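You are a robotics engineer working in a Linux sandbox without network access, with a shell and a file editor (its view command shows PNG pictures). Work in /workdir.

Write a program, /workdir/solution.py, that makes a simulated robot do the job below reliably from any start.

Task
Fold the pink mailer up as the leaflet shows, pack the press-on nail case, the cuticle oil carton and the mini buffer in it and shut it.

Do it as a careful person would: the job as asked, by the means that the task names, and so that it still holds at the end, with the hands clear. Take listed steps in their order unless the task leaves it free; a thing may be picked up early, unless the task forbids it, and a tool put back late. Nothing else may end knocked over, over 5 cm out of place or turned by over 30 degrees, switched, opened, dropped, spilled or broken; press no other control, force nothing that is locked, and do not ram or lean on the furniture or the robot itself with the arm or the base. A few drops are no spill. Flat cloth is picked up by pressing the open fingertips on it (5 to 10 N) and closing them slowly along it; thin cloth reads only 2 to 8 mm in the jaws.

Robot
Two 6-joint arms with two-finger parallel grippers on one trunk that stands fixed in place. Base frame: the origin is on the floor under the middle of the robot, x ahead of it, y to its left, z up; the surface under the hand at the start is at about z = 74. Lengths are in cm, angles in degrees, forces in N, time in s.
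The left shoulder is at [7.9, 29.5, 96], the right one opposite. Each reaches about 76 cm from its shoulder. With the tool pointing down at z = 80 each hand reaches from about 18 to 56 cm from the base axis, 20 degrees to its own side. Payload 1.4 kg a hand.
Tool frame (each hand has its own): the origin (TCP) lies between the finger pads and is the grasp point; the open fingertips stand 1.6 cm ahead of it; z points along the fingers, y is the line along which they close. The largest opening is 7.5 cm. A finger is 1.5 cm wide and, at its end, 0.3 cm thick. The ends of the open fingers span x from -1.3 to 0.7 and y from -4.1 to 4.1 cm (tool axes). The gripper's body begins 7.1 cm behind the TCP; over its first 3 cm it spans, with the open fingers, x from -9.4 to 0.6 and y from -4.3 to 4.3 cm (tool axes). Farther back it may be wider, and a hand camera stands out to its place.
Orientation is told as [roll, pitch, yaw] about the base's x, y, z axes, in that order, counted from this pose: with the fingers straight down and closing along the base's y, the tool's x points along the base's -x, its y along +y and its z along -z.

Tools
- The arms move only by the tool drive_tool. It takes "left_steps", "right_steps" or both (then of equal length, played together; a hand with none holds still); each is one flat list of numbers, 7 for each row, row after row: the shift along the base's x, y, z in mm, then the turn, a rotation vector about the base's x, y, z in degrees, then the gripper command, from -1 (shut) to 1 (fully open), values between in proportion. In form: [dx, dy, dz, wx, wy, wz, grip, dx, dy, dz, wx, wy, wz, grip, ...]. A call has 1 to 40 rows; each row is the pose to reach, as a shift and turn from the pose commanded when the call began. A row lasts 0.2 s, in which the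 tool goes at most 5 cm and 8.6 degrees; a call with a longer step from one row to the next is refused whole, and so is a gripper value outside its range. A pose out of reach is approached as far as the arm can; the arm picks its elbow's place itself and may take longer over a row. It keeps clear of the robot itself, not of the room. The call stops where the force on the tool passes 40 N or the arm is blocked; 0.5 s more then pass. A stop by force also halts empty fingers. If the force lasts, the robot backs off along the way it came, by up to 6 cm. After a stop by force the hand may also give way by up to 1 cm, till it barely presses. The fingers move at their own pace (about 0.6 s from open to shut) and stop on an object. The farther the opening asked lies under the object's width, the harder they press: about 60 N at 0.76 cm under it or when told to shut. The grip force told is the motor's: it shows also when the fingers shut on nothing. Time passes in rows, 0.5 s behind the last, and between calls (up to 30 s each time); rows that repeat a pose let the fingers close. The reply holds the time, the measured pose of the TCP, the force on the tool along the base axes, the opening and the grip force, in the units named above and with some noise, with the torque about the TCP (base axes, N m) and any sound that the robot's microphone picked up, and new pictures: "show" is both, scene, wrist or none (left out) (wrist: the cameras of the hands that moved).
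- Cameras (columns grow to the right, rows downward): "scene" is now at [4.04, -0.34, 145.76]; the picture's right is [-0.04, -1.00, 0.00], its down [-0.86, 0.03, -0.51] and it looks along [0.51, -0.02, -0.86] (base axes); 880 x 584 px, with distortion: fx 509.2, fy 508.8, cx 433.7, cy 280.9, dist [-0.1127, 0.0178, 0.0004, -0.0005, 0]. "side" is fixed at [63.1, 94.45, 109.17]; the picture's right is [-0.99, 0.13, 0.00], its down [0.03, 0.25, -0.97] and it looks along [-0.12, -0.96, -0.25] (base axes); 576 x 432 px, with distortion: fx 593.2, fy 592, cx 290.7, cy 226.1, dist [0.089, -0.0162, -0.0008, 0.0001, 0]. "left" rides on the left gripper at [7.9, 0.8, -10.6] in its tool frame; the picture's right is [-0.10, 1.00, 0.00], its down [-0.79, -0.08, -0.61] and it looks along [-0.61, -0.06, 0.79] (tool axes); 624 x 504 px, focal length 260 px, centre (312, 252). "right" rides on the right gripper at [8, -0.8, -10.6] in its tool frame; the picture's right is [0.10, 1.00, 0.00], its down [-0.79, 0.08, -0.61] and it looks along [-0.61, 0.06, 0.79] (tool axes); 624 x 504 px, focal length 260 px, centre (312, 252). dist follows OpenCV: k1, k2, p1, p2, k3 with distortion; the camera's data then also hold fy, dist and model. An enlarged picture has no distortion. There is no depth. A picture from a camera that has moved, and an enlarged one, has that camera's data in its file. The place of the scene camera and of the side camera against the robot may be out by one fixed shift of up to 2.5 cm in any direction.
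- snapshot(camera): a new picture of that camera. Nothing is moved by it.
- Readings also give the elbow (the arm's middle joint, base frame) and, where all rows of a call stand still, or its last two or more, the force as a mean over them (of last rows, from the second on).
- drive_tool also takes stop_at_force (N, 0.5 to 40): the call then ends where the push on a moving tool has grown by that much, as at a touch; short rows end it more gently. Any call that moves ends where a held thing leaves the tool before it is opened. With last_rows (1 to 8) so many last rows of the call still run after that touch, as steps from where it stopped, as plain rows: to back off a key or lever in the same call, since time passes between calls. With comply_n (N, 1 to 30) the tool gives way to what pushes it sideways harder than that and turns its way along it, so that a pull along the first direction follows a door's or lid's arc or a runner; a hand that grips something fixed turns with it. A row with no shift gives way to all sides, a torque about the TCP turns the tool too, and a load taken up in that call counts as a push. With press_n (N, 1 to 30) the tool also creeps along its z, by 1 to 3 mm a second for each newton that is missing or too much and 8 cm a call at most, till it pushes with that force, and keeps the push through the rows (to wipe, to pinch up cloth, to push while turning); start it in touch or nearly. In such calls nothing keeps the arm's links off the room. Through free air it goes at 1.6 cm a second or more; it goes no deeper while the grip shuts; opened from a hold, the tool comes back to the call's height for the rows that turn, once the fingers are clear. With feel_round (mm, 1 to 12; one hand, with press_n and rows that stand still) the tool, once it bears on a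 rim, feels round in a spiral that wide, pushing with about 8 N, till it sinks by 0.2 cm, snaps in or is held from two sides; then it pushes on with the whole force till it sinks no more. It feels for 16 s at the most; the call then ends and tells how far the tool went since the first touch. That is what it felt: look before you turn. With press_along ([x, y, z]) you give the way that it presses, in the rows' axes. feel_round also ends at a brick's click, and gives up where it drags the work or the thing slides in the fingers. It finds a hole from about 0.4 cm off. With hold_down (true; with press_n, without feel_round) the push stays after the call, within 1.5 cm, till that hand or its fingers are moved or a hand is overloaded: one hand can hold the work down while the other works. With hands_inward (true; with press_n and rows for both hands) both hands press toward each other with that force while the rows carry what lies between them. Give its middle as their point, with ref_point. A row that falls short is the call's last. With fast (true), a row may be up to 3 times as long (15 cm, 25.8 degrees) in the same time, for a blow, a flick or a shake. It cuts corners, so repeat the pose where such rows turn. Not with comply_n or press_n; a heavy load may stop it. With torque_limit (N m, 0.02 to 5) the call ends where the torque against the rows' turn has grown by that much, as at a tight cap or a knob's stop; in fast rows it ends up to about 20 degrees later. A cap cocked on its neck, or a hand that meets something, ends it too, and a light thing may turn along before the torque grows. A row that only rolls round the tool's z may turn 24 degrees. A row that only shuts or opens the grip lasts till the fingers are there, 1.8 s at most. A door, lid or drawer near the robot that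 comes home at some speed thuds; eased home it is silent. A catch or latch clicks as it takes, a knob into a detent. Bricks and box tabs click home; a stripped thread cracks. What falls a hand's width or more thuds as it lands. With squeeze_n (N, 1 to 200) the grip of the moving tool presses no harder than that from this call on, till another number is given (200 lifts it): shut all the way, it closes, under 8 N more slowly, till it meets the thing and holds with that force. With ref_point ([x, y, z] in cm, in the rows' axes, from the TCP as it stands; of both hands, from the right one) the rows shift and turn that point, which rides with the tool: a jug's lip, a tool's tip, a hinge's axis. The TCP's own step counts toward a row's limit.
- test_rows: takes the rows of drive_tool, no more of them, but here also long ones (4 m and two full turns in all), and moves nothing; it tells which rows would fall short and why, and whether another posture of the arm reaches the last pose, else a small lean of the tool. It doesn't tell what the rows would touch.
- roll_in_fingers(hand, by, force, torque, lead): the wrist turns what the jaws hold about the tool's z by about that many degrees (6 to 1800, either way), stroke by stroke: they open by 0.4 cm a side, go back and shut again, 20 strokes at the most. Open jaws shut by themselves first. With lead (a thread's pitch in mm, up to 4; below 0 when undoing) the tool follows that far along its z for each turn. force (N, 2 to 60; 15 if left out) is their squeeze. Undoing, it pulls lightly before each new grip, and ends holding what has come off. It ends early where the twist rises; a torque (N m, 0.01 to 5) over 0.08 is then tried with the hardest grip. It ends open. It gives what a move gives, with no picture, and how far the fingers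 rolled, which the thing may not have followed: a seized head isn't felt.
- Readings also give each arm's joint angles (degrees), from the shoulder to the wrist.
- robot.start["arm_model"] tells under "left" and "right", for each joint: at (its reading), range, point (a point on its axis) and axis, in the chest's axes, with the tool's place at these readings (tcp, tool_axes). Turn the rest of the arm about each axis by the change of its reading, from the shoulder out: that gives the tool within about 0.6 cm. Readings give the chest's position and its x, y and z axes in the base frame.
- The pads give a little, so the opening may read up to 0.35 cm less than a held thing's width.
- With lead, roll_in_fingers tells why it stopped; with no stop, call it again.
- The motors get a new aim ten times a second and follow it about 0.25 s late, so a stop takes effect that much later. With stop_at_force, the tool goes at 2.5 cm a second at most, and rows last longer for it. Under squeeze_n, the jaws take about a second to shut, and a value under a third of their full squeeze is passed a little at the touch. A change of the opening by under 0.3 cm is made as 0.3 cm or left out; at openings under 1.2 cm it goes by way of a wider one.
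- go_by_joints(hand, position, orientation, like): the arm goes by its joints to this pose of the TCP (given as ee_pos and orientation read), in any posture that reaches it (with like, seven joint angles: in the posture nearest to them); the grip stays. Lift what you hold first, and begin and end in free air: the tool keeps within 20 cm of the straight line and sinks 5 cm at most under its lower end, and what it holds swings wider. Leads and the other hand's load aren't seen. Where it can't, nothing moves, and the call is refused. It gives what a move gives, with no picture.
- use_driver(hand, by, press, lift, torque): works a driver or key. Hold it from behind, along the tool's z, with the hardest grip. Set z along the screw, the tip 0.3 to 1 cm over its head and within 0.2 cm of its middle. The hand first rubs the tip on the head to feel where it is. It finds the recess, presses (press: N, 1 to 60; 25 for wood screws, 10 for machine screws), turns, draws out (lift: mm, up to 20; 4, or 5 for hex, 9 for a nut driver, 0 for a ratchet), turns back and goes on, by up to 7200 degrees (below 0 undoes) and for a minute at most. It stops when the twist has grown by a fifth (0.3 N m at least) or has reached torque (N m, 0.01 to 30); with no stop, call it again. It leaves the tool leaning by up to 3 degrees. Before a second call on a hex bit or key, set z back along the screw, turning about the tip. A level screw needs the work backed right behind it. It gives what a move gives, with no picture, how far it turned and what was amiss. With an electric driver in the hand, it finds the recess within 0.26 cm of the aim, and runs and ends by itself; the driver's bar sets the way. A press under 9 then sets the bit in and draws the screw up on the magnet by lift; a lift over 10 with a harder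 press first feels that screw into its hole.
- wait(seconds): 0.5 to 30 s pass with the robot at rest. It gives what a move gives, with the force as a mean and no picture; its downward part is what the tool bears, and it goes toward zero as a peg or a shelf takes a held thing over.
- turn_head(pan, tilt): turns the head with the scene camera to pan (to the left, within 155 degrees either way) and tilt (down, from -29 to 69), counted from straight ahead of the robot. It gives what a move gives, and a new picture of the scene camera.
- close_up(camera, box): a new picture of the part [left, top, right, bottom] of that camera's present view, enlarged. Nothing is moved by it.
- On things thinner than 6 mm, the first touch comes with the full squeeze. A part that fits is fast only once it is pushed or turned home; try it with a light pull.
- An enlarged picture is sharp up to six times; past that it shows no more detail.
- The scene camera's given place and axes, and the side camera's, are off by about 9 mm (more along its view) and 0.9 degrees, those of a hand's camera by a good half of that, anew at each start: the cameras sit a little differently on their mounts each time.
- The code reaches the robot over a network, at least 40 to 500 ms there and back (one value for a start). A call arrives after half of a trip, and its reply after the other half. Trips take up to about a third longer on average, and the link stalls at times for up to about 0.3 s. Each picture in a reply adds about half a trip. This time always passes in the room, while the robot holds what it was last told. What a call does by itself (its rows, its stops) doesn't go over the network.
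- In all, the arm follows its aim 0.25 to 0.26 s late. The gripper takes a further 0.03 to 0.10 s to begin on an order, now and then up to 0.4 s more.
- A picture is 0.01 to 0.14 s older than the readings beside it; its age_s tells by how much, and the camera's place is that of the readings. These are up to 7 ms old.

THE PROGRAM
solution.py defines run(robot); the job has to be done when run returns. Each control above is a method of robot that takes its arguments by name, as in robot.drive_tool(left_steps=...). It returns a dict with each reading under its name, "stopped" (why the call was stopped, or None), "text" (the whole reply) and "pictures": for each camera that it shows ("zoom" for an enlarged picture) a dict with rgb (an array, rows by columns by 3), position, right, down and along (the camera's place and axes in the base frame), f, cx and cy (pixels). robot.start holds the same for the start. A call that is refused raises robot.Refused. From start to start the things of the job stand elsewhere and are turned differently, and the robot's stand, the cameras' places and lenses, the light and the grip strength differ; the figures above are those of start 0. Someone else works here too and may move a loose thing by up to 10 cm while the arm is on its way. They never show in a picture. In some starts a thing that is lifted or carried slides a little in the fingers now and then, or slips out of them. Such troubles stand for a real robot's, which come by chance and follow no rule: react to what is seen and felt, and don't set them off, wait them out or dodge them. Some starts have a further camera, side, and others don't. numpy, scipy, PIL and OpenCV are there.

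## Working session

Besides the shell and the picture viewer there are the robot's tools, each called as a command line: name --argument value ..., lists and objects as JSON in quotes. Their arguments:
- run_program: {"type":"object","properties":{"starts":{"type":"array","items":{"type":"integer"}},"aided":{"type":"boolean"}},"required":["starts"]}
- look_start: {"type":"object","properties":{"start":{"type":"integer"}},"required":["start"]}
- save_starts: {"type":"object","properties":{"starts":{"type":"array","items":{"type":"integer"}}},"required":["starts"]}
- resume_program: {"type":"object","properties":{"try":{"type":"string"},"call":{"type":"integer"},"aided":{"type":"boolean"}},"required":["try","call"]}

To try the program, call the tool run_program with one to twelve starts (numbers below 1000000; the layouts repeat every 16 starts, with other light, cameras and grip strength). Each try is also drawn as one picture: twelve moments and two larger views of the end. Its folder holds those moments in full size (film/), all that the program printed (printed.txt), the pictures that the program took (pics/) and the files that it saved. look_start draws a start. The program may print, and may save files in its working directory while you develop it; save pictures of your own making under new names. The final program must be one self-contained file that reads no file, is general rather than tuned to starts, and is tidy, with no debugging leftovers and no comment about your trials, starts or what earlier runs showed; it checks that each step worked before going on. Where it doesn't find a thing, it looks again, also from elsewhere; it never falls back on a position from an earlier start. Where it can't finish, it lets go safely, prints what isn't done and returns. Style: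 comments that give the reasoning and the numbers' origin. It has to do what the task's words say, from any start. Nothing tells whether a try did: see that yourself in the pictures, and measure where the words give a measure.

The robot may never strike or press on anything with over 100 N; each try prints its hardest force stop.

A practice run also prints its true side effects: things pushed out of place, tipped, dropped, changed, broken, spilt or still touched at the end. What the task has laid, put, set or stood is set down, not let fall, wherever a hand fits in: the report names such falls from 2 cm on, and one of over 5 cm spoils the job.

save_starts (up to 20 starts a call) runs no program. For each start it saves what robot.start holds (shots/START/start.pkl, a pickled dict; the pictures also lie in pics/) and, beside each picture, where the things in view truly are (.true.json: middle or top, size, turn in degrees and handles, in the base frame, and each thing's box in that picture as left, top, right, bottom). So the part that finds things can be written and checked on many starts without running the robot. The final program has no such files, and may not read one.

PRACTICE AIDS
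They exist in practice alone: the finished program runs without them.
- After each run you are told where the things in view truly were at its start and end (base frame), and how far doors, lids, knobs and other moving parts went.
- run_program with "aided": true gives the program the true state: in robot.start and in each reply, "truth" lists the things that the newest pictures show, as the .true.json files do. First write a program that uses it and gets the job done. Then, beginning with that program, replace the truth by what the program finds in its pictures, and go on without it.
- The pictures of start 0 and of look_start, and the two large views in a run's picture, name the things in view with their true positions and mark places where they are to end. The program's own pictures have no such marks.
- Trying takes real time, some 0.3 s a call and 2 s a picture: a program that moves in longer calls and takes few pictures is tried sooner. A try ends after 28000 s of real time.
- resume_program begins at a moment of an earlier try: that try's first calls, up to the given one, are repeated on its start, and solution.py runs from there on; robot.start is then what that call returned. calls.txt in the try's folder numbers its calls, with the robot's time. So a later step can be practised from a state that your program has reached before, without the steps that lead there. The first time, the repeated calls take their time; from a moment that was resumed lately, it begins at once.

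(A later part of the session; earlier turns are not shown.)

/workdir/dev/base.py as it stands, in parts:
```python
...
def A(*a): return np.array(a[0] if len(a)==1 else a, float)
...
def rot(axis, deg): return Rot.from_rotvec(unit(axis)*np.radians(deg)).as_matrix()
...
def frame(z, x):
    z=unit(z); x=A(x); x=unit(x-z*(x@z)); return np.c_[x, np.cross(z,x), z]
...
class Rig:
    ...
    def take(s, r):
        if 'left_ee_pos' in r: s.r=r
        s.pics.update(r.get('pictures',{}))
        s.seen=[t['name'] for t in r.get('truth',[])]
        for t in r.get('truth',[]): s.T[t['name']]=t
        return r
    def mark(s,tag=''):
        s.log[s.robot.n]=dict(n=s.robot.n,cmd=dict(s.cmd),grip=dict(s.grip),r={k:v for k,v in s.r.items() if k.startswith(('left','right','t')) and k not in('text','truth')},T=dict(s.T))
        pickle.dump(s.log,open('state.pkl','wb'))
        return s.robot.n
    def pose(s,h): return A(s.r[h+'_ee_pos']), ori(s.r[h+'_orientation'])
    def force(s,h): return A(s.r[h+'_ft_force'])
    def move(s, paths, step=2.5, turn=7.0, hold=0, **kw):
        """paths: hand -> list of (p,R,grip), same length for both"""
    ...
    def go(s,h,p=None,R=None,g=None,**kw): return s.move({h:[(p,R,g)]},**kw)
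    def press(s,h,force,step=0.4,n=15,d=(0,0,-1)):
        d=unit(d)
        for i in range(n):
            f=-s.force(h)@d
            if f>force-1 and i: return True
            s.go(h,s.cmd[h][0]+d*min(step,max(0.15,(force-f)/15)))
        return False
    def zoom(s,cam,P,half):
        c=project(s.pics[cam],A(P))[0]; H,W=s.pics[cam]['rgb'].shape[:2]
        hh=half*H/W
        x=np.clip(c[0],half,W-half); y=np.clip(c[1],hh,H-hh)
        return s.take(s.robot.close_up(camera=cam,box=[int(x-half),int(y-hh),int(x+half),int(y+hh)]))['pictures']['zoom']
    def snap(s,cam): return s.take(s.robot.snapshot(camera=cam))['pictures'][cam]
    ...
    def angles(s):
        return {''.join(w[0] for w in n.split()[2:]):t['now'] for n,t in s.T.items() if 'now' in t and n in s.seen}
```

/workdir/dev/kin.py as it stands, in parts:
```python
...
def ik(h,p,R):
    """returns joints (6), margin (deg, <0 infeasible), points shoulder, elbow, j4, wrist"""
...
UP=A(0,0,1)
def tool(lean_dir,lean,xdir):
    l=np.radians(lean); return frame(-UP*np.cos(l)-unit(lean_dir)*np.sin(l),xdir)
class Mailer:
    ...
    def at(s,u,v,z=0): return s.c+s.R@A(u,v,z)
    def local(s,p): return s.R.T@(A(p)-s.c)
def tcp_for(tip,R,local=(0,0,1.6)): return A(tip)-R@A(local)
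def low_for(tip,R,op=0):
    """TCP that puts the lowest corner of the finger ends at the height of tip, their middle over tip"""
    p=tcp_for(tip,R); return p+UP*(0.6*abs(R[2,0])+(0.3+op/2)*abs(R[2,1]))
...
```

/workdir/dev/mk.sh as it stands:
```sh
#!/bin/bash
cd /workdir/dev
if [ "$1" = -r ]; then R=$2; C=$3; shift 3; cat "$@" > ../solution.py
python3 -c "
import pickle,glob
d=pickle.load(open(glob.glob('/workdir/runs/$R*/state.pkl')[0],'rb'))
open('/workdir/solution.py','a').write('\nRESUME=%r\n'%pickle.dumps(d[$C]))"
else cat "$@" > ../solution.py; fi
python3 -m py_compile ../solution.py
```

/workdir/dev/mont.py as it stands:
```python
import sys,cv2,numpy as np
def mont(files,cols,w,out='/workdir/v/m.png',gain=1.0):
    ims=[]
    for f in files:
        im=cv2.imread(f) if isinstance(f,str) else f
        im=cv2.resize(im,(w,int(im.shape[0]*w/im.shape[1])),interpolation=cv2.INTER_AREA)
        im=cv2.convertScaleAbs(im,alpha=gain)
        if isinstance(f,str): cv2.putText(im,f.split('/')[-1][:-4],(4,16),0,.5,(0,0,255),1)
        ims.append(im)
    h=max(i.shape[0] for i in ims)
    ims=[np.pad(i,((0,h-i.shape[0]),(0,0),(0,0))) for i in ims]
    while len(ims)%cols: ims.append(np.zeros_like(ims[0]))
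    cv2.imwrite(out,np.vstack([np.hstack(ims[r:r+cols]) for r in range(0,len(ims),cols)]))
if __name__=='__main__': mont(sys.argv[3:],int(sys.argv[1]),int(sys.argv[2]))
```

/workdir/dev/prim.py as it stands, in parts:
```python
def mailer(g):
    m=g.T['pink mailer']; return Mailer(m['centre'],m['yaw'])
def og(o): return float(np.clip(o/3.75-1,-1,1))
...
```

```bash
cd /workdir/dev; cat ../runs/018_start12/calls.txt | cut -c1-100 | tail -9; cat > e4.py <<'EOF'
def run(robot):
    g=Rig(robot); M=mailer(g)
    h='right'; out=-M.v
    s=np.sign(g.cmd[h][1][:,1]@out); ax=np.cross(out,UP)
    def rep(t):
        p,R=g.pose(h); o=g.r[h+'_opening']
        a=g.angles(); m=g.T['pink mailer']; print(t,M.local(p+R@A(0,s*o/2,1.6))[1:],M.local(p+R@A(0,-s*o/2,1.6))[1:],o,g.r[h+'_grasp_force'],g.force(h).round(),round(A(g.r[h+'_ft_torque'])@ax,2),a.get('fw'),m['centre'])
    g.snap('scene'); g.snap(h); p,R=g.pose(h); g.zoom(h,p+R@A(0,s*3.1,1.6),60); g.zoom(h,p+R@A(0,0,1.6),100); rep('start')
    g.go(h,None,None,-1,squeeze_n=8); rep('sq')
    p0,Ra=g.cmd[h]; c=p0+Ra@A(0,-s*(g.r[h+'_opening']/2+.15),1.6)
    for a in (2,4,6,8,10,12,15):
        g.go(h,c+rot(ax,a)@(p0-c),rot(ax,a)@Ra,-1); rep(a)
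EOF
./mk.sh -r 021 21 base.py kin.py prim.py e4.py
```

```text
14 21.3 s drive_tool
15 23.1 s drive_tool
16 23.4 s snapshot
17 29.5 s drive_tool
18 33.6 s drive_tool
19 35.1 s drive_tool
20 36.7 s drive_tool
21 40.8 s wait
22 71.6 s wait
```

resume_program --try "021_start12" --call 21 --aided true

```text
start 12: the program ran to its end; ended at 47 s after 12 calls; force stops 0; side effects: nail mailer is still touched; nail mailer front is still touched; picture: runs/022_start12/film.png
truly, at the start (base frame, cm): pink mailer middle [37.9, -7.5, 74.1], turned -111.0 degrees; press-on nail case middle [72.3, 16.5, 75.2], turned -54.0 degrees; pink mailer inside top [38.2, -7.6, 74.3], turned -111.0 degrees; cuticle oil carton middle [66.5, 12.3, 75.2], turned -54.0 degrees; mini buffer middle [61.9, 9.1, 75.2], turned -54.0 degrees; pink mailer front wall middle [29.5, -4.2, 74.1], turned to 0.0 degrees (shut 90.0, open 0.0); pink mailer right front ear middle [25.2, -15.5, 74.1], turned to -0.0 degrees (shut 90.0, open 0.0); pink mailer right outer wall middle [33.2, -19.6, 74.1], turned to -0.0 degrees (shut 90.0, open 0.0); pink mailer right wall top middle [31.9, -22.8, 74.1], turned to 0.0 degrees (shut 90.0, open 0.0); pink mailer left front ear middle [33.9, 7.1, 74.1], turned to -0.0 degrees (shut 90.0, open 0.0); pink mailer left inner wall middle [45.1, 11.1, 74.1], turned to 0.0 degrees (shut 90.0, open 0.0); pink mailer back wall middle [46.3, -10.7, 74.1], turned to -0.0 degrees (shut 90.0, open 0.0); pink mailer left wall top middle [43.8, 7.9, 74.1], turned to 0.0 degrees (shut 90.0, open 0.0); pink mailer right back ear middle [41.8, -22.0, 74.1], turned to 0.0 degrees (shut 90.0, open 0.0); pink mailer right inner wall middle [30.7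, -26.0, 74.1], turned to 0.0 degrees (shut 90.0, open 0.0); pink mailer left outer wall middle [42.6, 4.7, 74.1], turned to -0.0 degrees (shut 90.0, open 0.0)
truly, at the end (base frame, cm): pink mailer middle [38.0, -7.5, 74.1], turned -111.0 degrees; press-on nail case middle [72.3, 16.5, 75.2], turned -54.0 degrees; pink mailer inside top [38.3, -7.6, 74.3], turned -111.0 degrees; cuticle oil carton middle [66.5, 12.3, 75.2], turned -54.0 degrees; mini buffer middle [61.9, 9.1, 75.2], turned -54.0 degrees; pink mailer front wall middle [29.7, -4.2, 75.0], turned to 15.0 degrees (shut 90.0, open 0.0); pink mailer right front ear middle [25.3, -15.5, 74.9], turned to -0.0 degrees (shut 90.0, open 0.0); pink mailer right outer wall middle [33.2, -19.6, 74.2], turned to 0.1 degrees (shut 90.0, open 0.0); pink mailer right wall top middle [31.9, -22.8, 74.2], turned to -0.0 degrees (shut 90.0, open 0.0); pink mailer left front ear middle [34.2, 7.0, 74.9], turned to 0.3 degrees (shut 90.0, open 0.0); pink mailer right inner wall middle [30.7, -26.0, 74.2], turned to -0.0 degrees (shut 90.0, open 0.0); pink mailer back wall middle [46.4, -10.8, 74.1], turned to -0.0 degrees (shut 90.0, open 0.0); pink mailer right back ear middle [41.8, -22.0, 74.1], turned to 0.0 degrees (shut 90.0, open 0.0); pink mailer left outer wall middle [42.7, 4.6, 74.2], turned to 0.2 degrees (shut 90.0, open 0.0); pink mailer left wall top middle [44.0, 7.9, 74.2], turned to 0.0 degrees (shut 90.0, open 0.0); pink mailer left back ear middle [50.7, 0.5, 74.2], turned to 0.1 degrees (shut 90.0, open 0.0)
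truly, parts that move: pink mailer front wall turns from 90 (shut) to 0 (open) degrees: 0 at the start, 0 to 15 on the way, 15 at the end; pink mailer right front ear turns from 90 (shut) to 0 (open) degrees: -0 at the start, -0 to -0 on the way, -0 at the end; pink mailer right outer wall turns from 90 (shut) to 0 (open) degrees: -0 at the start, -0 to 0.1 on the way, 0.1 at the end; pink mailer right wall top turns from 90 (shut) to 0 (open) degrees: 0 at the start, 0 to 0 on the way, -0 at the end; pink mailer left front ear turns from 90 (shut) to 0 (open) degrees: -0 at the start, -0 to 0.3 on the way, 0.3 at the end; pink mailer left inner wall turns from 90 (shut) to 0 (open) degrees: 0 at the start, 0 to 0 on the way, 0 at the end; pink mailer back wall turns from 90 (shut) to 0 (open) degrees: -0 at the start, -0 to -0 on the way, -0 at the end; pink mailer left wall top turns from 90 (shut) to 0 (open) degrees: 0 at the start, 0 to 0 on the way, 0 at the end
start [-12.04   0.16] [-5.8   0.14] 6.24 8.3 [-6. -1. 20.] -0.65 0.4 [37.9, -7.5, 74.2]
sq [-12.03   0.16] [-5.79  0.14] 6.24 7.5 [-3.  1. 18.] -0.51 0.4 [38.0, -7.5, 74.2]
2 [-12.01   0.22] [-5.81  0.14] 6.2 7.4 [-8. -0. 20.] -0.77 0.9 [38.0, -7.5, 74.2]
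4 [-11.99   0.44] [-5.79  0.15] 6.2 6.6 [-8.  1. 19.] -0.76 2.8 [38.0, -7.5, 74.2]
6 [-11.97   0.66] [-5.79  0.15] 6.2 7.6 [-8.  0. 19.] -0.77 4.8 [38.0, -7.5, 74.2]
8 [-11.97   0.92] [-5.81  0.18] 6.2 6.2 [-7.  0. 19.] -0.81 7.1 [38.0, -7.5, 74.2]
10 [-11.95   1.2 ] [-5.83  0.21] 6.2 5.9 [-8. -0. 19.] -0.85 9.4 [38.0, -7.5, 74.2]
12 [-11.9    1.44] [-5.82  0.24] 6.2 5.4 [-7. -0. 19.] -0.89 11.4 [38.0, -7.5, 74.1]
15 [-11.81   1.81] [-5.84  0.27] 6.17 5.4 [-6.  1. 17.] -0.88 14.6 [38.0, -7.5, 74.1]
```

```bash
cd /workdir; ls runs/022_start12/pics | grep png; python3 dev/mont.py 3 520 runs/022_start12/pics/*2[3-5]_*.png
```

```text
028_scene.png
029_right.png
030_zoom.png
031_zoom.png[ WARN:0@0.031] global loadsave.cpp:275 findDecoder imread_('runs/022_start12/pics/*2[3-5]_*.png'): can't open/read file: check file path/integrity
Traceback (most recent call last):
  File "/workdir/dev/mont.py", line 14, in <module>
    if __name__=='__main__': mont(sys.argv[3:],int(sys.argv[1]),int(sys.argv[2]))
                             ~~~~^^^^^^^^^^^^^^^^^^^^^^^^^^^^^^^^^^^^^^^^^^^^^^^^
  File "/workdir/dev/mont.py", line 6, in mont
    im=cv2.resize(im,(w,int(im.shape[0]*w/im.shape[1])),interpolation=cv2.INTER_AREA)
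                            ^^^^^^^^
AttributeError: 'NoneType' object has no attribute 'shape'
```

View /workdir/v/m.png

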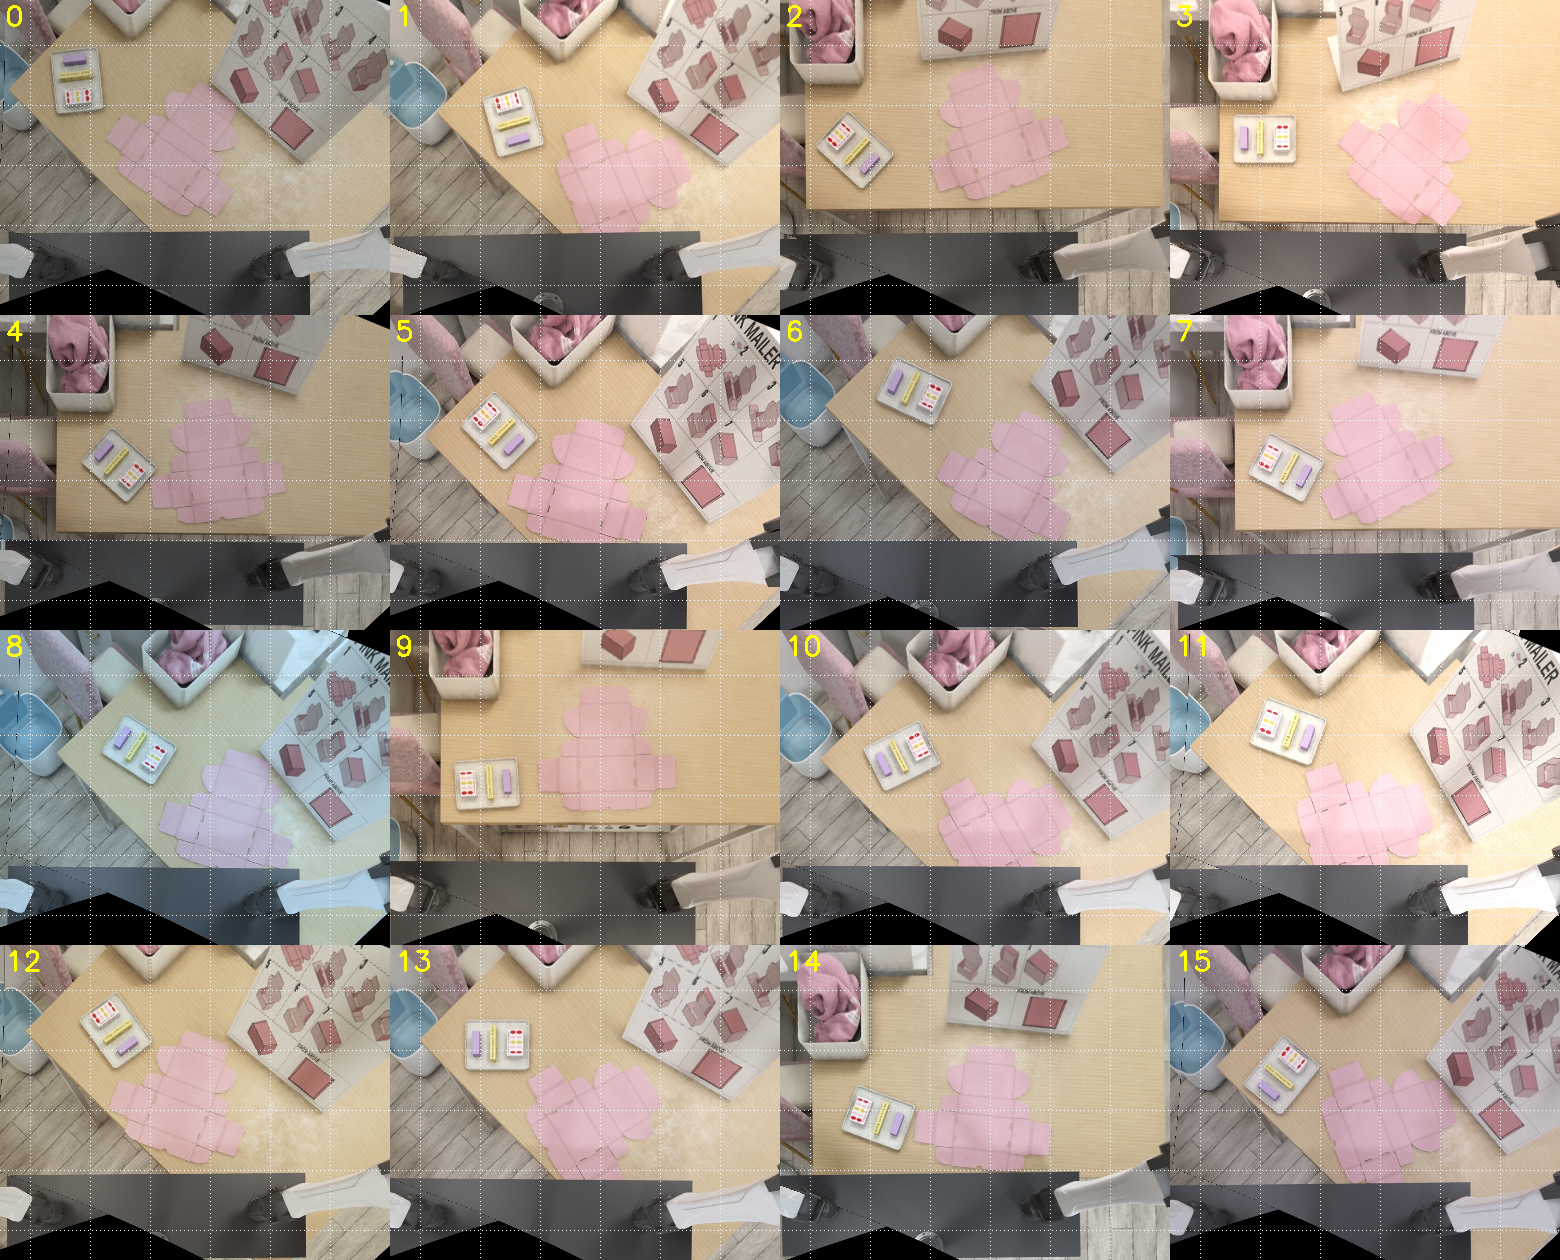

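```bash
cd /workdir; python3 dev/mont.py 3 480 runs/022_start12/pics/029_right.png runs/022_start12/pics/03[01]_zoom.png; cd dev; sed -i 's/for a in (2,4,6,8,10,12,15):/for a in (6,12,18,24,28,32,36,40,44,48):/; s/g.go(h,c+rot(ax,a)@(p0-c),rot(ax,a)@Ra,-1); rep(a)/g.go(h,c+rot(ax,a)@(p0-c),rot(ax,a)@Ra,-1,turn=3); rep(a); g.mark()/; s/g.snap(h); p,R=g.pose(h); g.zoom.*; rep/rep/' e4.py; ./mk.sh -r 021 21 base.py kin.py prim.py e4.py
```

```text
(no output)
```

View /workdir/v/m.png

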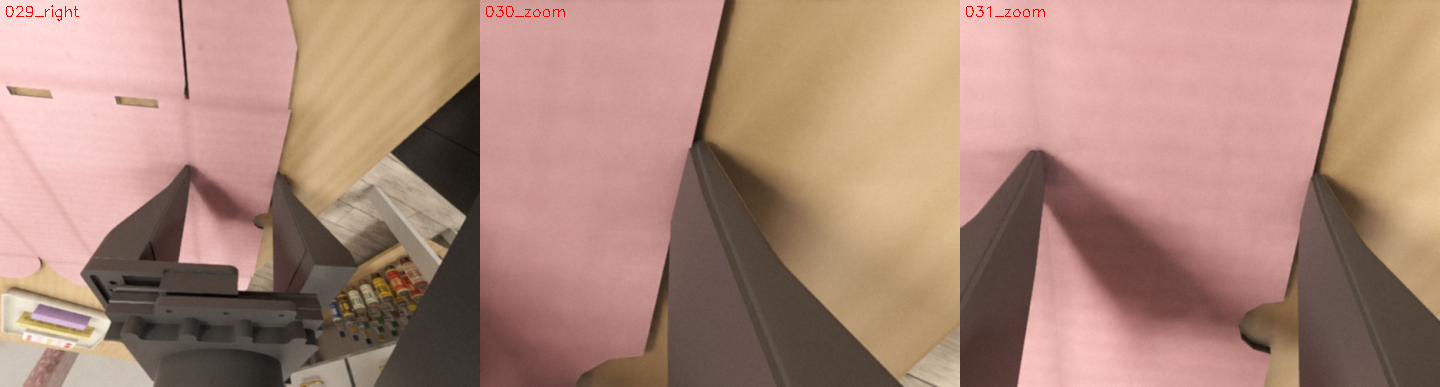

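resume_program --try "021_start12" --call 21 --aided true

```text
start 12: the program ran to its end; ended at 52 s after 12 calls; force stops 0; side effects: nail mailer front is still touched; picture: runs/023_start12/film.png
truly, at the start (base frame, cm): pink mailer middle [37.9, -7.5, 74.1], turned -111.0 degrees; press-on nail case middle [72.3, 16.5, 75.2], turned -54.0 degrees; pink mailer inside top [38.2, -7.6, 74.3], turned -111.0 degrees; cuticle oil carton middle [66.5, 12.3, 75.2], turned -54.0 degrees; mini buffer middle [61.9, 9.1, 75.2], turned -54.0 degrees; pink mailer front wall middle [29.5, -4.2, 74.1], turned to 0.0 degrees (shut 90.0, open 0.0); pink mailer right front ear middle [25.2, -15.5, 74.1], turned to -0.0 degrees (shut 90.0, open 0.0); pink mailer right outer wall middle [33.2, -19.6, 74.1], turned to -0.0 degrees (shut 90.0, open 0.0); pink mailer right wall top middle [31.9, -22.8, 74.1], turned to 0.0 degrees (shut 90.0, open 0.0); pink mailer left front ear middle [33.9, 7.1, 74.1], turned to -0.0 degrees (shut 90.0, open 0.0); pink mailer left inner wall middle [45.1, 11.1, 74.1], turned to 0.0 degrees (shut 90.0, open 0.0); pink mailer back wall middle [46.3, -10.7, 74.1], turned to -0.0 degrees (shut 90.0, open 0.0); pink mailer left wall top middle [43.8, 7.9, 74.1], turned to 0.0 degrees (shut 90.0, open 0.0); pink mailer right back ear middle [41.8, -22.0, 74.1], turned to 0.0 degrees (shut 90.0, open 0.0); pink mailer right inner wall middle [30.7, -26.0, 74.1], turned to 0.0 degrees (shut 90.0, open 0.0); pink mailer left outer wall middle [42.6, 4.7, 74.1], turned to -0.0 degrees (shut 90.0, open 0.0)
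truly, at the end (base frame, cm): pink mailer middle [36.6, -7.3, 74.2], turned -113.0 degrees; press-on nail case middle [72.3, 16.5, 75.2], turned -54.0 degrees; pink mailer inside top [37.0, -7.5, 74.3], turned -113.0 degrees; cuticle oil carton middle [66.5, 12.3, 75.2], turned -54.0 degrees; mini buffer middle [61.9, 9.1, 75.2], turned -54.0 degrees; pink mailer front wall middle [28.4, -3.7, 74.2], turned to 1.9 degrees (shut 90.0, open 0.0); pink mailer right front ear middle [23.6, -14.9, 74.2], turned to -0.0 degrees (shut 90.0, open 0.0); pink mailer right outer wall middle [31.5, -19.2, 74.2], turned to 0.1 degrees (shut 90.0, open 0.0); pink mailer right wall top middle [30.1, -22.4, 74.2], turned to -0.0 degrees (shut 90.0, open 0.0); pink mailer back wall middle [44.9, -10.9, 74.2], turned to -0.6 degrees (shut 90.0, open 0.0); pink mailer right inner wall middle [28.7, -25.6, 74.2], turned to -0.0 degrees (shut 90.0, open 0.0); pink mailer right back ear middle [40.0, -22.0, 74.2], turned to 0.0 degrees (shut 90.0, open 0.0); pink mailer left front ear middle [33.3, 7.4, 74.2], turned to 0.2 degrees (shut 90.0, open 0.0); pink mailer left outer wall middle [41.8, 4.6, 74.2], turned to 0.0 degrees (shut 90.0, open 0.0); pink mailer left wall top middle [43.2, 7.8, 74.2], turned to 0.0 degrees (shut 90.0, open 0.0); pink mailer left back ear middle [49.6, 0.3, 74.2], turned to 0.1 degrees (shut 90.0, open 0.0)
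truly, parts that move: pink mailer front wall turns from 90 (shut) to 0 (open) degrees: 0 at the start, 0 to 17.6 on the way, 1.9 at the end; pink mailer right front ear turns from 90 (shut) to 0 (open) degrees: -0 at the start, -0 to -0 on the way, -0 at the end; pink mailer right outer wall turns from 90 (shut) to 0 (open) degrees: -0 at the start, -0 to 0.1 on the way, 0.1 at the end; pink mailer right wall top turns from 90 (shut) to 0 (open) degrees: 0 at the start, 0 to 0 on the way, -0 at the end; pink mailer left front ear turns from 90 (shut) to 0 (open) degrees: -0 at the start, -0 to 0.3 on the way, 0.2 at the end; pink mailer left inner wall turns from 90 (shut) to 0 (open) degrees: 0 at the start, 0 to 0 on the way, 0 at the end; pink mailer back wall turns from 90 (shut) to 0 (open) degrees: -0 at the start, -0.6 to -0 on the way, -0.6 at the end; pink mailer left wall top turns from 90 (shut) to 0 (open) degrees: 0 at the start, 0 to 0 on the way, 0 at the end
start [-12.04   0.16] [-5.8   0.14] 6.24 8.3 [-6. -1. 20.] -0.65 0.4 [37.9, -7.5, 74.2]
sq [-12.03   0.17] [-5.79  0.15] 6.24 7.3 [-4.  1. 18.] -0.46 0.4 [37.9, -7.5, 74.2]
6 [-11.99   0.69] [-5.82  0.17] 6.2 6.7 [-8. -1. 18.] -0.78 4.9 [38.0, -7.5, 74.2]
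12 [-11.9    1.42] [-5.81  0.22] 6.2 5.6 [-6.  0. 19.] -0.82 11.3 [38.0, -7.5, 74.1]
18 [-11.73   2.16] [-5.84  0.31] 6.17 5.1 [-6. -1. 17.] -0.89 17.6 [38.0, -7.5, 74.1]
24 [-10.13   2.15] [-6.46  0.48] 4.03 0.1 [-2. -0. 13.] -0.29 2.6 [37.8, -7.4, 74.2]
28 [-8.87  1.45] [-7.32  0.63] 1.75 0.0 [-4. -1. 12.] -0.22 2.8 [37.2, -7.3, 74.2]
32 [-8.18  0.72] [-8.18  0.72] 0.0 8.1 [-4. -1.  9.] -0.12 1.3 [36.7, -7.2, 74.2]
36 [-8.14  0.81] [-8.14  0.81] 0.0 8.0 [-4. -1.  8.] -0.07 1.3 [36.7, -7.2, 74.2]
40 [-8.13  0.86] [-8.13  0.86] 0.0 8.5 [-5. -1.  6.] -0.07 1.3 [36.7, -7.2, 74.2]
44 [-8.09  0.92] [-8.09  0.92] 0.0 8.0 [-6. -1.  6.] -0.1 1.3 [36.7, -7.2, 74.2]
48 [-8.03  1.  ] [-8.03  1.  ] 0.0 8.0 [-7. -0.  5.] -0.07 1.8 [36.7, -7.3, 74.2]
```

```bash
cd /workdir/dev; sed -i 's/squeeze_n=8/squeeze_n=16/' e4.py; ./mk.sh -r 021 21 base.py kin.py prim.py e4.py
```

```text
(no output)
```

resume_program --try "021_start12" --call 21 --aided true

```text
start 12: the program ran to its end; ended at 53 s after 12 calls; force stops 0; side effects: nail mailer front is still touched; picture: runs/024_start12/film.png
truly, at the start (base frame, cm): pink mailer middle [37.9, -7.5, 74.1], turned -111.0 degrees; press-on nail case middle [72.3, 16.5, 75.2], turned -54.0 degrees; pink mailer inside top [38.2, -7.6, 74.3], turned -111.0 degrees; cuticle oil carton middle [66.5, 12.3, 75.2], turned -54.0 degrees; mini buffer middle [61.9, 9.1, 75.2], turned -54.0 degrees; pink mailer front wall middle [29.5, -4.2, 74.1], turned to 0.0 degrees (shut 90.0, open 0.0); pink mailer right front ear middle [25.2, -15.5, 74.1], turned to -0.0 degrees (shut 90.0, open 0.0); pink mailer right outer wall middle [33.2, -19.6, 74.1], turned to -0.0 degrees (shut 90.0, open 0.0); pink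 mailer right wall top middle [31.9, -22.8, 74.1], turned to 0.0 degrees (shut 90.0, open 0.0); pink mailer left front ear middle [33.9, 7.1, 74.1], turned to -0.0 degrees (shut 90.0, open 0.0); pink mailer left inner wall middle [45.1, 11.1, 74.1], turned to 0.0 degrees (shut 90.0, open 0.0); pink mailer back wall middle [46.3, -10.7, 74.1], turned to -0.0 degrees (shut 90.0, open 0.0); pink mailer left wall top middle [43.8, 7.9, 74.1], turned to 0.0 degrees (shut 90.0, open 0.0); pink mailer right back ear middle [41.8, -22.0, 74.1], turned to 0.0 degrees (shut 90.0, open 0.0); pink mailer right inner wall middle [30.7, -26.0, 74.1], turned to 0.0 degrees (shut 90.0, open 0.0); pink mailer left outer wall middle [42.6, 4.7, 74.1], turned to -0.0 degrees (shut 90.0, open 0.0)
truly, at the end (base frame, cm): pink mailer middle [37.9, -7.5, 74.1], turned -112.0 degrees; press-on nail case middle [72.3, 16.5, 75.2], turned -54.0 degrees; pink mailer inside top [38.3, -7.6, 74.3], turned -112.0 degrees; cuticle oil carton middle [66.5, 12.3, 75.2], turned -54.0 degrees; mini buffer middle [61.9, 9.1, 75.2], turned -54.0 degrees; pink mailer front wall middle [30.6, -4.6, 76.5], turned to 49.0 degrees (shut 90.0, open 0.0); pink mailer right front ear middle [26.2, -15.9, 76.4], turned to -0.0 degrees (shut 90.0, open 0.0); pink mailer right outer wall middle [33.2, -19.6, 74.2], turned to 0.1 degrees (shut 90.0, open 0.0); pink mailer right wall top middle [31.9, -22.8, 74.2], turned to -0.0 degrees (shut 90.0, open 0.0); pink mailer left front ear middle [35.1, 6.7, 76.4], turned to 0.3 degrees (shut 90.0, open 0.0); pink mailer back wall middle [46.4, -10.8, 74.1], turned to -0.0 degrees (shut 90.0, open 0.0); pink mailer right inner wall middle [30.6, -26.0, 74.2],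 turned to -0.0 degrees (shut 90.0, open 0.0); pink mailer right back ear middle [41.8, -22.0, 74.2], turned to 0.0 degrees (shut 90.0, open 0.0); pink mailer left outer wall middle [42.7, 4.6, 74.2], turned to 0.2 degrees (shut 90.0, open 0.0); pink mailer left wall top middle [44.0, 7.8, 74.2], turned to 0.0 degrees (shut 90.0, open 0.0); pink mailer left back ear middle [50.7, 0.5, 74.2], turned to 0.1 degrees (shut 90.0, open 0.0)
truly, parts that move: pink mailer front wall turns from 90 (shut) to 0 (open) degrees: 0 at the start, 0 to 49 on the way, 49 at the end; pink mailer right front ear turns from 90 (shut) to 0 (open) degrees: -0 at the start, -0 to -0 on the way, -0 at the end; pink mailer right outer wall turns from 90 (shut) to 0 (open) degrees: -0 at the start, -0 to 0.1 on the way, 0.1 at the end; pink mailer right wall top turns from 90 (shut) to 0 (open) degrees: 0 at the start, 0 to 0 on the way, -0 at the end; pink mailer left front ear turns from 90 (shut) to 0 (open) degrees: -0 at the start, -0 to 0.3 on the way, 0.3 at the end; pink mailer left inner wall turns from 90 (shut) to 0 (open) degrees: 0 at the start, 0 to 0 on the way, 0 at the end; pink mailer back wall turns from 90 (shut) to 0 (open) degrees: -0 at the start, -0 to -0 on the way, -0 at the end; pink mailer left wall top turns from 90 (shut) to 0 (open) degrees: 0 at the start, 0 to 0 on the way, 0 at the end
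start [-12.04   0.16] [-5.8   0.14] 6.24 8.3 [-6. -1. 20.] -0.65 0.4 [37.9, -7.5, 74.2]
sq [-12.02   0.15] [-5.85  0.13] 6.17 11.4 [-4.  2. 18.] -0.45 0.2 [38.0, -7.5, 74.2]
6 [-11.98   0.65] [-5.86  0.12] 6.14 11.4 [-7.  1. 19.] -0.82 4.8 [38.0, -7.5, 74.2]
12 [-11.9    1.39] [-5.9   0.21] 6.11 9.8 [-6. -0. 19.] -0.84 11.2 [38.0, -7.5, 74.1]
18 [-11.71   2.22] [-6.01  0.34] 6.01 10.2 [-4.  1. 17.] -0.89 18.0 [38.0, -7.5, 74.1]
24 [-11.47   2.87] [-5.99  0.41] 6.01 11.1 [-4.  1. 16.] -0.78 23.9 [38.0, -7.5, 74.1]
28 [-11.25   3.34] [-6.03  0.51] 5.94 15.1 [-4.  1. 16.] -0.74 28.5 [38.0, -7.5, 74.1]
32 [-10.99   3.8 ] [-5.99  0.59] 5.94 15.4 [-3.  0. 16.] -0.69 32.7 [38.0, -7.5, 74.1]
36 [-10.72   4.23] [-5.98  0.66] 5.94 15.4 [-4.  0. 15.] -0.67 36.8 [38.0, -7.5, 74.1]
40 [-10.45   4.59] [-5.99  0.72] 5.91 15.9 [-3.  0. 15.] -0.65 40.6 [38.0, -7.5, 74.1]
44 [-10.11   5.06] [-6.05  0.91] 5.81 15.2 [-3.  0. 13.] -0.62 45.0 [37.9, -7.5, 74.1]
48 [-9.78  5.4 ] [-6.02  0.97] 5.81 15.9 [-4. -1. 13.] -0.56 49.0 [37.9, -7.5, 74.1]
```

```bash
cd /workdir/dev; cat > e2.py <<'EOF'
def run(robot):
    g=Rig(robot); M=mailer(g)
    h='right'
    def tip(h): p,R=g.pose(h); return M.local(p+R[:,2]*1.6)
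    def rep(t):
        a=g.angles(); m=g.T['pink mailer']; print(t,tip(h),g.r[h+'_opening'],g.r[h+'_grasp_force'],g.force(h).round(),[a.get(k) for k in ('fw','rfe')],m['centre'],m['yaw'],m['tilt'])
    out=-M.v; u0=5; s=np.sign(g.cmd[h][1][:,1]@out); ax=np.cross(out,UP); g.snap('scene')
    g.go(h,g.pose(h)[0]+UP*0.7,None,1,hold=2,squeeze_n=200); rep('open')
    M=mailer(g); H=M.at(u0,-5.9,0.15); L=6.3
    th=g.angles()['fw']; lean=10
    R=tool(out,lean,M.u)
    E=lambda t: H+L*(out*np.cos(np.radians(t))+UP*np.sin(np.radians(t)))
    tipo=E(th)+out*0.8; tipo[2]=74.25
    p=tipo-R@A(0,s*3.75,1.6)
    g.go(h,p+UP*3,R); g.go(h,p,R,hold=1); rep('straddle')
    b=(tipo-E(th))@R[:,2]; print('b',b,'mark',g.mark())
    def pose(t):
        w=min(7.5,b/np.tan(np.radians(t+lean)))+0.3
        return E(t)-R@A(0,s*w/2,1.6-b),R,-1
    g.go(h,*pose(th),hold=4,squeeze_n=12); rep('gripped')
    for t0 in np.arange(th,90-lean,15):
        g.move({h:[pose(t) for t in np.minimum(np.arange(t0+3,t0+15.1,3),90-lean)]}); rep(f'rise {t0+15}')
    g.snap('scene'); print('mark',g.mark())
    p0,Ra=g.cmd[h]
    for goal in (100,115):
        Q=rot(ax,goal-90+lean)
        g.move({h:[(H+rot(ax,a)@(p0-H),rot(ax,a)@Ra,-1) for a in np.linspace(goal-105+lean,goal-90+lean,4)]},hold=1,squeeze_n=25); rep(f'bent {goal}')
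    Q=rot(ax,lean+5); g.go(h,H+Q@(p0-H),Q@Ra); g.go(h,None,None,og(4),hold=2); g.go(h,g.cmd[h][0]+UP*8,show='both'); rep('away'); print('mark',g.mark())
EOF
./mk.sh -r 024 33 base.py kin.py prim.py e2.py
```

```text
(no output)
```

resume_program --try "024_start12" --call 33 --aided true

```text
start 12: the program ran to its end; ended at 80 s after 15 calls; force stops 0; side effects: none; picture: runs/025_start12/film.png
truly, at the start (base frame, cm): pink mailer middle [37.9, -7.5, 74.1], turned -111.0 degrees; press-on nail case middle [72.3, 16.5, 75.2], turned -54.0 degrees; pink mailer inside top [38.2, -7.6, 74.3], turned -111.0 degrees; cuticle oil carton middle [66.5, 12.3, 75.2], turned -54.0 degrees; mini buffer middle [61.9, 9.1, 75.2], turned -54.0 degrees; pink mailer front wall middle [29.5, -4.2, 74.1], turned to 0.0 degrees (shut 90.0, open 0.0); pink mailer right front ear middle [25.2, -15.5, 74.1], turned to -0.0 degrees (shut 90.0, open 0.0); pink mailer right outer wall middle [33.2, -19.6, 74.1], turned to -0.0 degrees (shut 90.0, open 0.0); pink mailer right wall top middle [31.9, -22.8, 74.1], turned to 0.0 degrees (shut 90.0, open 0.0); pink mailer left front ear middle [33.9, 7.1, 74.1], turned to -0.0 degrees (shut 90.0, open 0.0); pink mailer left inner wall middle [45.1, 11.1, 74.1], turned to 0.0 degrees (shut 90.0, open 0.0); pink mailer back wall middle [46.3, -10.7, 74.1], turned to -0.0 degrees (shut 90.0, open 0.0); pink mailer left wall top middle [43.8, 7.9, 74.1], turned to 0.0 degrees (shut 90.0, open 0.0); pink mailer right back ear middle [41.8, -22.0, 74.1], turned to 0.0 degrees (shut 90.0, open 0.0); pink mailer right inner wall middle [30.7, -26.0, 74.1], turned to 0.0 degrees (shut 90.0, open 0.0); pink mailer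 left outer wall middle [42.6, 4.7, 74.1], turned to -0.0 degrees (shut 90.0, open 0.0)
truly, at the end (base frame, cm): pink mailer middle [41.1, -9.2, 74.2], turned -112.0 degrees; press-on nail case middle [72.3, 16.5, 75.2], turned -54.0 degrees; pink mailer inside top [41.4, -9.3, 74.3], turned -112.0 degrees; cuticle oil carton middle [66.5, 12.3, 75.2], turned -54.0 degrees; mini buffer middle [61.9, 9.1, 75.2], turned -54.0 degrees; pink mailer front wall middle [33.6, -6.2, 76.4], turned to 46.2 degrees (shut 90.0, open 0.0); pink mailer right front ear middle [29.1, -17.4, 76.3], turned to -0.0 degrees (shut 90.0, open 0.0); pink mailer right outer wall middle [36.2, -21.2, 74.2], turned to 0.0 degrees (shut 90.0, open 0.0); pink mailer right wall top middle [34.9, -24.5, 74.2], turned to -0.0 degrees (shut 90.0, open 0.0); pink mailer left front ear middle [38.2, 5.0, 76.3], turned to 0.2 degrees (shut 90.0, open 0.0); pink mailer right inner wall middle [33.6, -27.6, 74.2], turned to -0.0 degrees (shut 90.0, open 0.0); pink mailer back wall middle [49.5, -12.6, 74.1], turned to -0.0 degrees (shut 90.0, open 0.0); pink mailer right back ear middle [44.8, -23.8, 74.2], turned to 0.0 degrees (shut 90.0, open 0.0); pink mailer left outer wall middle [45.9, 2.9, 74.2], turned to -0.0 degrees (shut 90.0, open 0.0); pink mailer left wall top middle [47.2, 6.1, 74.1], turned to 0.0 degrees (shut 90.0, open 0.0); pink mailer left back ear middle [53.9, -1.3, 74.2], turned to 0.1 degrees (shut 90.0, open 0.0)
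truly, parts that move: pink mailer front wall turns from 90 (shut) to 0 (open) degrees: 0 at the start, 0 to 92.5 on the way, 46.2 at the end; pink mailer right front ear turns from 90 (shut) to 0 (open) degrees: -0 at the start, -0 to -0 on the way, -0 at the end; pink mailer right outer wall turns from 90 (shut) to 0 (open) degrees: -0 at the start, -0 to 0.1 on the way, 0 at the end; pink mailer right wall top turns from 90 (shut) to 0 (open) degrees: 0 at the start, 0 to 0 on the way, -0 at the end; pink mailer left front ear turns from 90 (shut) to 0 (open) degrees: -0 at the start, -0 to 0.3 on the way, 0.2 at the end; pink mailer left inner wall turns from 90 (shut) to 0 (open) degrees: 0 at the start, 0 to 0 on the way, 0 at the end; pink mailer back wall turns from 90 (shut) to 0 (open) degrees: -0 at the start, -0 to 1.6 on the way, -0 at the end; pink mailer left wall top turns from 90 (shut) to 0 (open) degrees: 0 at the start, 0 to 0 on the way, 0 at the end
open [ 4.55 -8.37  3.93] 7.49 0.1 [-1.  0. -0.] [21.9, -0.0] [37.9, -7.5, 74.2] -111.0 0
straddle [ 4.49 -8.78  1.62] 7.49 0.1 [2. 1. 3.] [21.9, -0.0] [37.9, -7.6, 74.2] -111.0 0
b 2.0767246209400185 mark 37
gripped [ 4.46 -9.38  1.45] 5.41 0.0 [ 0. -0.  3.] [21.9, -0.0] [37.9, -7.6, 74.2] -111.0 0
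rise 36.9 [ 4.91 -9.39  1.77] 1.91 10.2 [1. 2. 0.] [23.8, -0.0] [38.9, -8.2, 74.1] -112.0 0
rise 51.9 [ 5.15 -9.09  2.44] 1.49 8.1 [-1.  2. -2.] [30.6, -0.0] [38.9, -8.3, 74.1] -112.0 0
rise 66.9 [ 5.56 -8.08  2.95] 1.32 6.9 [-2.  0. -4.] [33.2, -0.0] [39.6, -9.1, 74.2] -112.0 1
rise 81.9 [ 5.6  -7.21  3.38] 1.16 8.5 [-3.  1. -4.] [35.9, -0.0] [40.2, -9.5, 74.3] -113.0 1
mark 43
bent 100 [ 4.93 -3.87  5.28] 0.46 27.5 [-4. -3.  4.] [77.3, -0.0] [41.1, -9.2, 74.1] -114.0 0
bent 115 [ 4.94 -2.64  5.58] 0.46 26.4 [-4. -3.  8.] [92.5, -0.0] [41.1, -9.1, 74.1] -114.0 0
away [ 5.3  -4.91 11.25] 4.06 0.1 [ 0. -0. -3.] [46.2, -0.0] [41.1, -9.2, 74.2] -112.0 0
mark 48
```

```bash
cd /workdir/dev; cat > e2.py <<'EOF'
def run(robot):
    g=Rig(robot); g.snap('scene'); M=mailer(g)
    h='right'
    def tip(h): p,R=g.pose(h); return M.local(p+R[:,2]*1.6)
    def rep(t):
        a=g.angles(); m=g.T['pink mailer']; print(t,tip(h),g.force(h).round(),[a.get(k) for k in ('fw','rfe')],m['centre'],m['yaw'],m['tilt'])
    out=-M.v; u0=4
    Rl=tool(-M.v,10,-M.v); pl=low_for(M.at(-20,0,0.3),Rl,3)
    Rl=tool(-M.v,10,-M.v); 
    g.move({'left':[(pl+UP*8,Rl,og(4)),(pl+UP*1,Rl,og(4))]}); g.press('left',18); print('hold',g.force('left'),'mark',g.mark())
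    H=M.at(u0,-5.9,0.15)
    def pose(t,r=4.8):
        c,s=np.cos(np.radians(t)),np.sin(np.radians(t))
        R=tool(out,np.interp(t,[40,100],[18,0]),M.u)
        return tcp_for(H+r*(out*c+UP*s)+0.4*(out*s-UP*c),R),R,-1
    for goal,wait in ((92,30),(120,0),(140,0),(160,0),(175,0),(175,30)):
        p,R,_=pose(25,6.2)
        g.move({h:[(A(*p[:2],86),R,-1),(p,R,-1)]},squeeze_n=200)
        g.move({h:[pose(t) for t in np.arange(40,goal+.1,4)]+[pose(goal)]},hold=1); rep(f'bent {goal}')
        if wait: g.take(robot.wait(seconds=wait)); g.robot.n+=1
        g.move({h:[pose(t) for t in np.arange(goal,40,-7)]+[pose(25,6.2)]},hold=1); rep('   rest')
    g.snap('scene'); print('mark',g.mark())
EOF
./mk.sh -r 025 48 base.py kin.py prim.py e2.py
```

```text
(no output)
```

resume_program --try "025_start12" --call 48 --aided true

```text
start 12: the program ran to its end; ended at 246 s after 38 calls; force stops 0; side effects: nail mailer left inner is still touched; picture: runs/026_start12/film.png
truly, at the start (base frame, cm): pink mailer middle [37.9, -7.5, 74.1], turned -111.0 degrees; press-on nail case middle [72.3, 16.5, 75.2], turned -54.0 degrees; pink mailer inside top [38.2, -7.6, 74.3], turned -111.0 degrees; cuticle oil carton middle [66.5, 12.3, 75.2], turned -54.0 degrees; mini buffer middle [61.9, 9.1, 75.2], turned -54.0 degrees; pink mailer front wall middle [29.5, -4.2, 74.1], turned to 0.0 degrees (shut 90.0, open 0.0); pink mailer right front ear middle [25.2, -15.5, 74.1], turned to -0.0 degrees (shut 90.0, open 0.0); pink mailer right outer wall middle [33.2, -19.6, 74.1], turned to -0.0 degrees (shut 90.0, open 0.0); pink mailer right wall top middle [31.9, -22.8, 74.1], turned to 0.0 degrees (shut 90.0, open 0.0); pink mailer left front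 ear middle [33.9, 7.1, 74.1], turned to -0.0 degrees (shut 90.0, open 0.0); pink mailer left inner wall middle [45.1, 11.1, 74.1], turned to 0.0 degrees (shut 90.0, open 0.0); pink mailer back wall middle [46.3, -10.7, 74.1], turned to -0.0 degrees (shut 90.0, open 0.0); pink mailer left wall top middle [43.8, 7.9, 74.1], turned to 0.0 degrees (shut 90.0, open 0.0); pink mailer right back ear middle [41.8, -22.0, 74.1], turned to 0.0 degrees (shut 90.0, open 0.0); pink mailer right inner wall middle [30.7, -26.0, 74.1], turned to 0.0 degrees (shut 90.0, open 0.0); pink mailer left outer wall middle [42.6, 4.7, 74.1], turned to -0.0 degrees (shut 90.0, open 0.0)
truly, at the end (base frame, cm): pink mailer middle [43.0, -9.9, 74.2], turned -107.0 degrees; press-on nail case middle [72.3, 16.5, 75.2], turned -54.0 degrees; pink mailer inside top [43.3, -10.0, 74.3], turned -107.0 degrees; cuticle oil carton middle [66.5, 12.3, 75.2], turned -54.0 degrees; mini buffer middle [61.9, 9.1, 75.2], turned -54.0 degrees; pink mailer left inner wall middle [48.8, 9.2, 74.1], turned to 0.2 degrees (shut 90.0, open 0.0); pink mailer left wall top middle [47.8, 5.9, 74.1], turned to -0.2 degrees (shut 90.0, open 0.0); pink mailer front wall middle [36.0, -7.8, 77.0], turned to 63.8 degrees (shut 90.0, open 0.0); pink mailer left outer wall middle [46.7, 2.5, 74.2], turned to -0.0 degrees (shut 90.0, open 0.0); pink mailer left front ear middle [39.6, 3.8, 76.9], turned to 0.2 degrees (shut 90.0, open 0.0); pink mailer right front ear middle [32.5, -19.4, 76.9], turned to -0.0 degrees (shut 90.0, open 0.0); pink mailer left back ear middle [55.0, -0.9, 74.2], turned to 0.1 degrees (shut 90.0, open 0.0); pink mailer right outer wall middle [39.2, -22.3, 74.2], turned to 0.0 degrees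 (shut 90.0, open 0.0); cream order tray middle [67.4, 13.0, 74.6], turned -54.0 degrees; pink mailer right wall top middle [38.2, -25.7, 74.2], turned to -0.0 degrees (shut 90.0, open 0.0); pink mailer left lid wing middle [63.4, -4.6, 74.2], turned to 0.3 degrees (shut 90.0, open 0.0)
truly, parts that move: pink mailer front wall turns from 90 (shut) to 0 (open) degrees: 0 at the start, 0 to 109.5 on the way, 63.8 at the end; pink mailer right front ear turns from 90 (shut) to 0 (open) degrees: -0 at the start, -0 to -0 on the way, -0 at the end; pink mailer right outer wall turns from 90 (shut) to 0 (open) degrees: -0 at the start, -0 to 0.1 on the way, 0 at the end; pink mailer right wall top turns from 90 (shut) to 0 (open) degrees: 0 at the start, 0 to 0 on the way, -0 at the end; pink mailer left front ear turns from 90 (shut) to 0 (open) degrees: -0 at the start, -0 to 0.3 on the way, 0.2 at the end; pink mailer left inner wall turns from 90 (shut) to 0 (open) degrees: 0 at the start, 0 to 0.4 on the way, 0.2 at the end; pink mailer back wall turns from 90 (shut) to 0 (open) degrees: -0 at the start, -0 to 1.6 on the way, -0 at the end; pink mailer left wall top turns from 90 (shut) to 0 (open) degrees: 0 at the start, -0.2 to 0.4 on the way, -0.2 at the end
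hold [-5.1  4.  16.3] mark 65
bent 92 [ 4.23 -7.2   5.15] [-8. -2.  0.] [79.2, -0.0] [41.2, -9.3, 74.4] -112.0 1
   rest [  3.89 -11.65   2.59] [2. 3. 1.] [46.2, -0.0] [41.3, -9.3, 74.2] -111.0 0
bent 120 [ 4.27 -5.41  5.12] [-10.  -3.   4.] [92.5, -0.0] [41.5, -9.4, 74.1] -111.0 0
   rest [  4.19 -11.56   2.26] [ 3.  2. -1.] [50.1, -0.0] [41.5, -9.4, 74.2] -111.0 0
bent 140 [ 4.39 -4.38  4.18] [-9. -2.  3.] [102.5, -0.0] [41.6, -9.4, 74.1] -110.0 0
   rest [  4.1  -11.62   2.3 ] [2. 3. 0.] [56.4, -0.0] [41.6, -9.4, 74.2] -110.0 0
bent 160 [ 4.65 -3.76  2.94] [-9. -2.  3.] [107.5, -0.0] [42.2, -9.6, 74.1] -109.0 0
   rest [  3.9  -11.65   2.35] [3. 3. 0.] [60.8, -0.0] [42.2, -9.6, 74.2] -109.0 0
bent 175 [ 4.69 -3.45  1.92] [-10.  -2.   4.] [109.5, -0.0] [42.6, -9.8, 74.1] -108.0 0
   rest [  4.16 -11.75   2.28] [ 2.  4. -0.] [62.9, -0.0] [42.6, -9.8, 74.2] -108.0 0
bent 175 [ 4.57 -3.16  1.89] [-9. -1.  4.] [109.1, -0.0] [42.9, -9.9, 74.1] -107.0 0
   rest [  4.01 -11.76   2.36] [ 3.  2. -1.] [63.8, -0.0] [43.0, -9.9, 74.2] -107.0 0
mark 86
```

```bash
cd /workdir/dev; cat > e2.py <<'EOF'
def run(robot):
    g=Rig(robot); g.snap('scene'); M=mailer(g)
    h='right'
    def tip(h): p,R=g.pose(h); return M.local(p+R[:,2]*1.6)
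    def rep(t):
        a=g.angles(); m=g.T['pink mailer']; R=g.pose(h)[1]; n=R[:,1]*np.sign(R[:,1]@M.v)
        print(t,tip(h),'tool',round(90-np.degrees(np.arcsin(n[2]))),g.r[h+'_opening'],g.force(h).round(),round(A(g.r[h+'_ft_torque'])@M.u,2),[a.get(k) for k in ('fw','rfe')],m['centre'],m['yaw'],m['tilt'])
    out=-M.v; u0=6; H=M.at(u0,-5.9,0.15)
    g.go('left',g.cmd['left'][0]+A(-8,10,12))
    def pose(t,r,beta=25):
        d=out*np.cos(np.radians(t))+UP*np.sin(np.radians(t)); b=np.radians(beta)
        R=frame(-d*np.cos(b)-M.u*np.sin(b),M.u)
        return tcp_for(H+r*d,R),R
    print([(t,round(ik(h,*pose(t,2.8))[1])) for t in range(60,160,10)])
    g.go(h,g.cmd[h][0]+UP*8)
    for goal in (110,120,130,140,150):
        a=g.angles()['fw']
        g.move({h:[(*pose(a,9),og(4)),(*pose(a,2.8),og(4))]},hold=1,squeeze_n=200)
        g.go(h,None,None,-1,hold=2)
        r=g.move({h:[pose(b,2.8) for b in np.linspace(a,goal,10)]},hold=1); rep(f'bent {goal}')
        g.move({h:[pose(b,2.8) for b in np.linspace(goal,goal-50,8)]})
        g.go(h,None,None,og(4),hold=2); g.go(h,*pose(goal-50,9)); rep('   rest'); M=mailer(g); H=M.at(u0,-5.9,0.15); out=-M.v
        if r.get('short'): break
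    g.snap('scene'); print('mark',g.mark())
EOF
tail -1 ../runs/026_start12/calls.txt; ./mk.sh -r 026 86 base.py kin.py prim.py e2.py
```

```text
86 245.5 s snapshot
```

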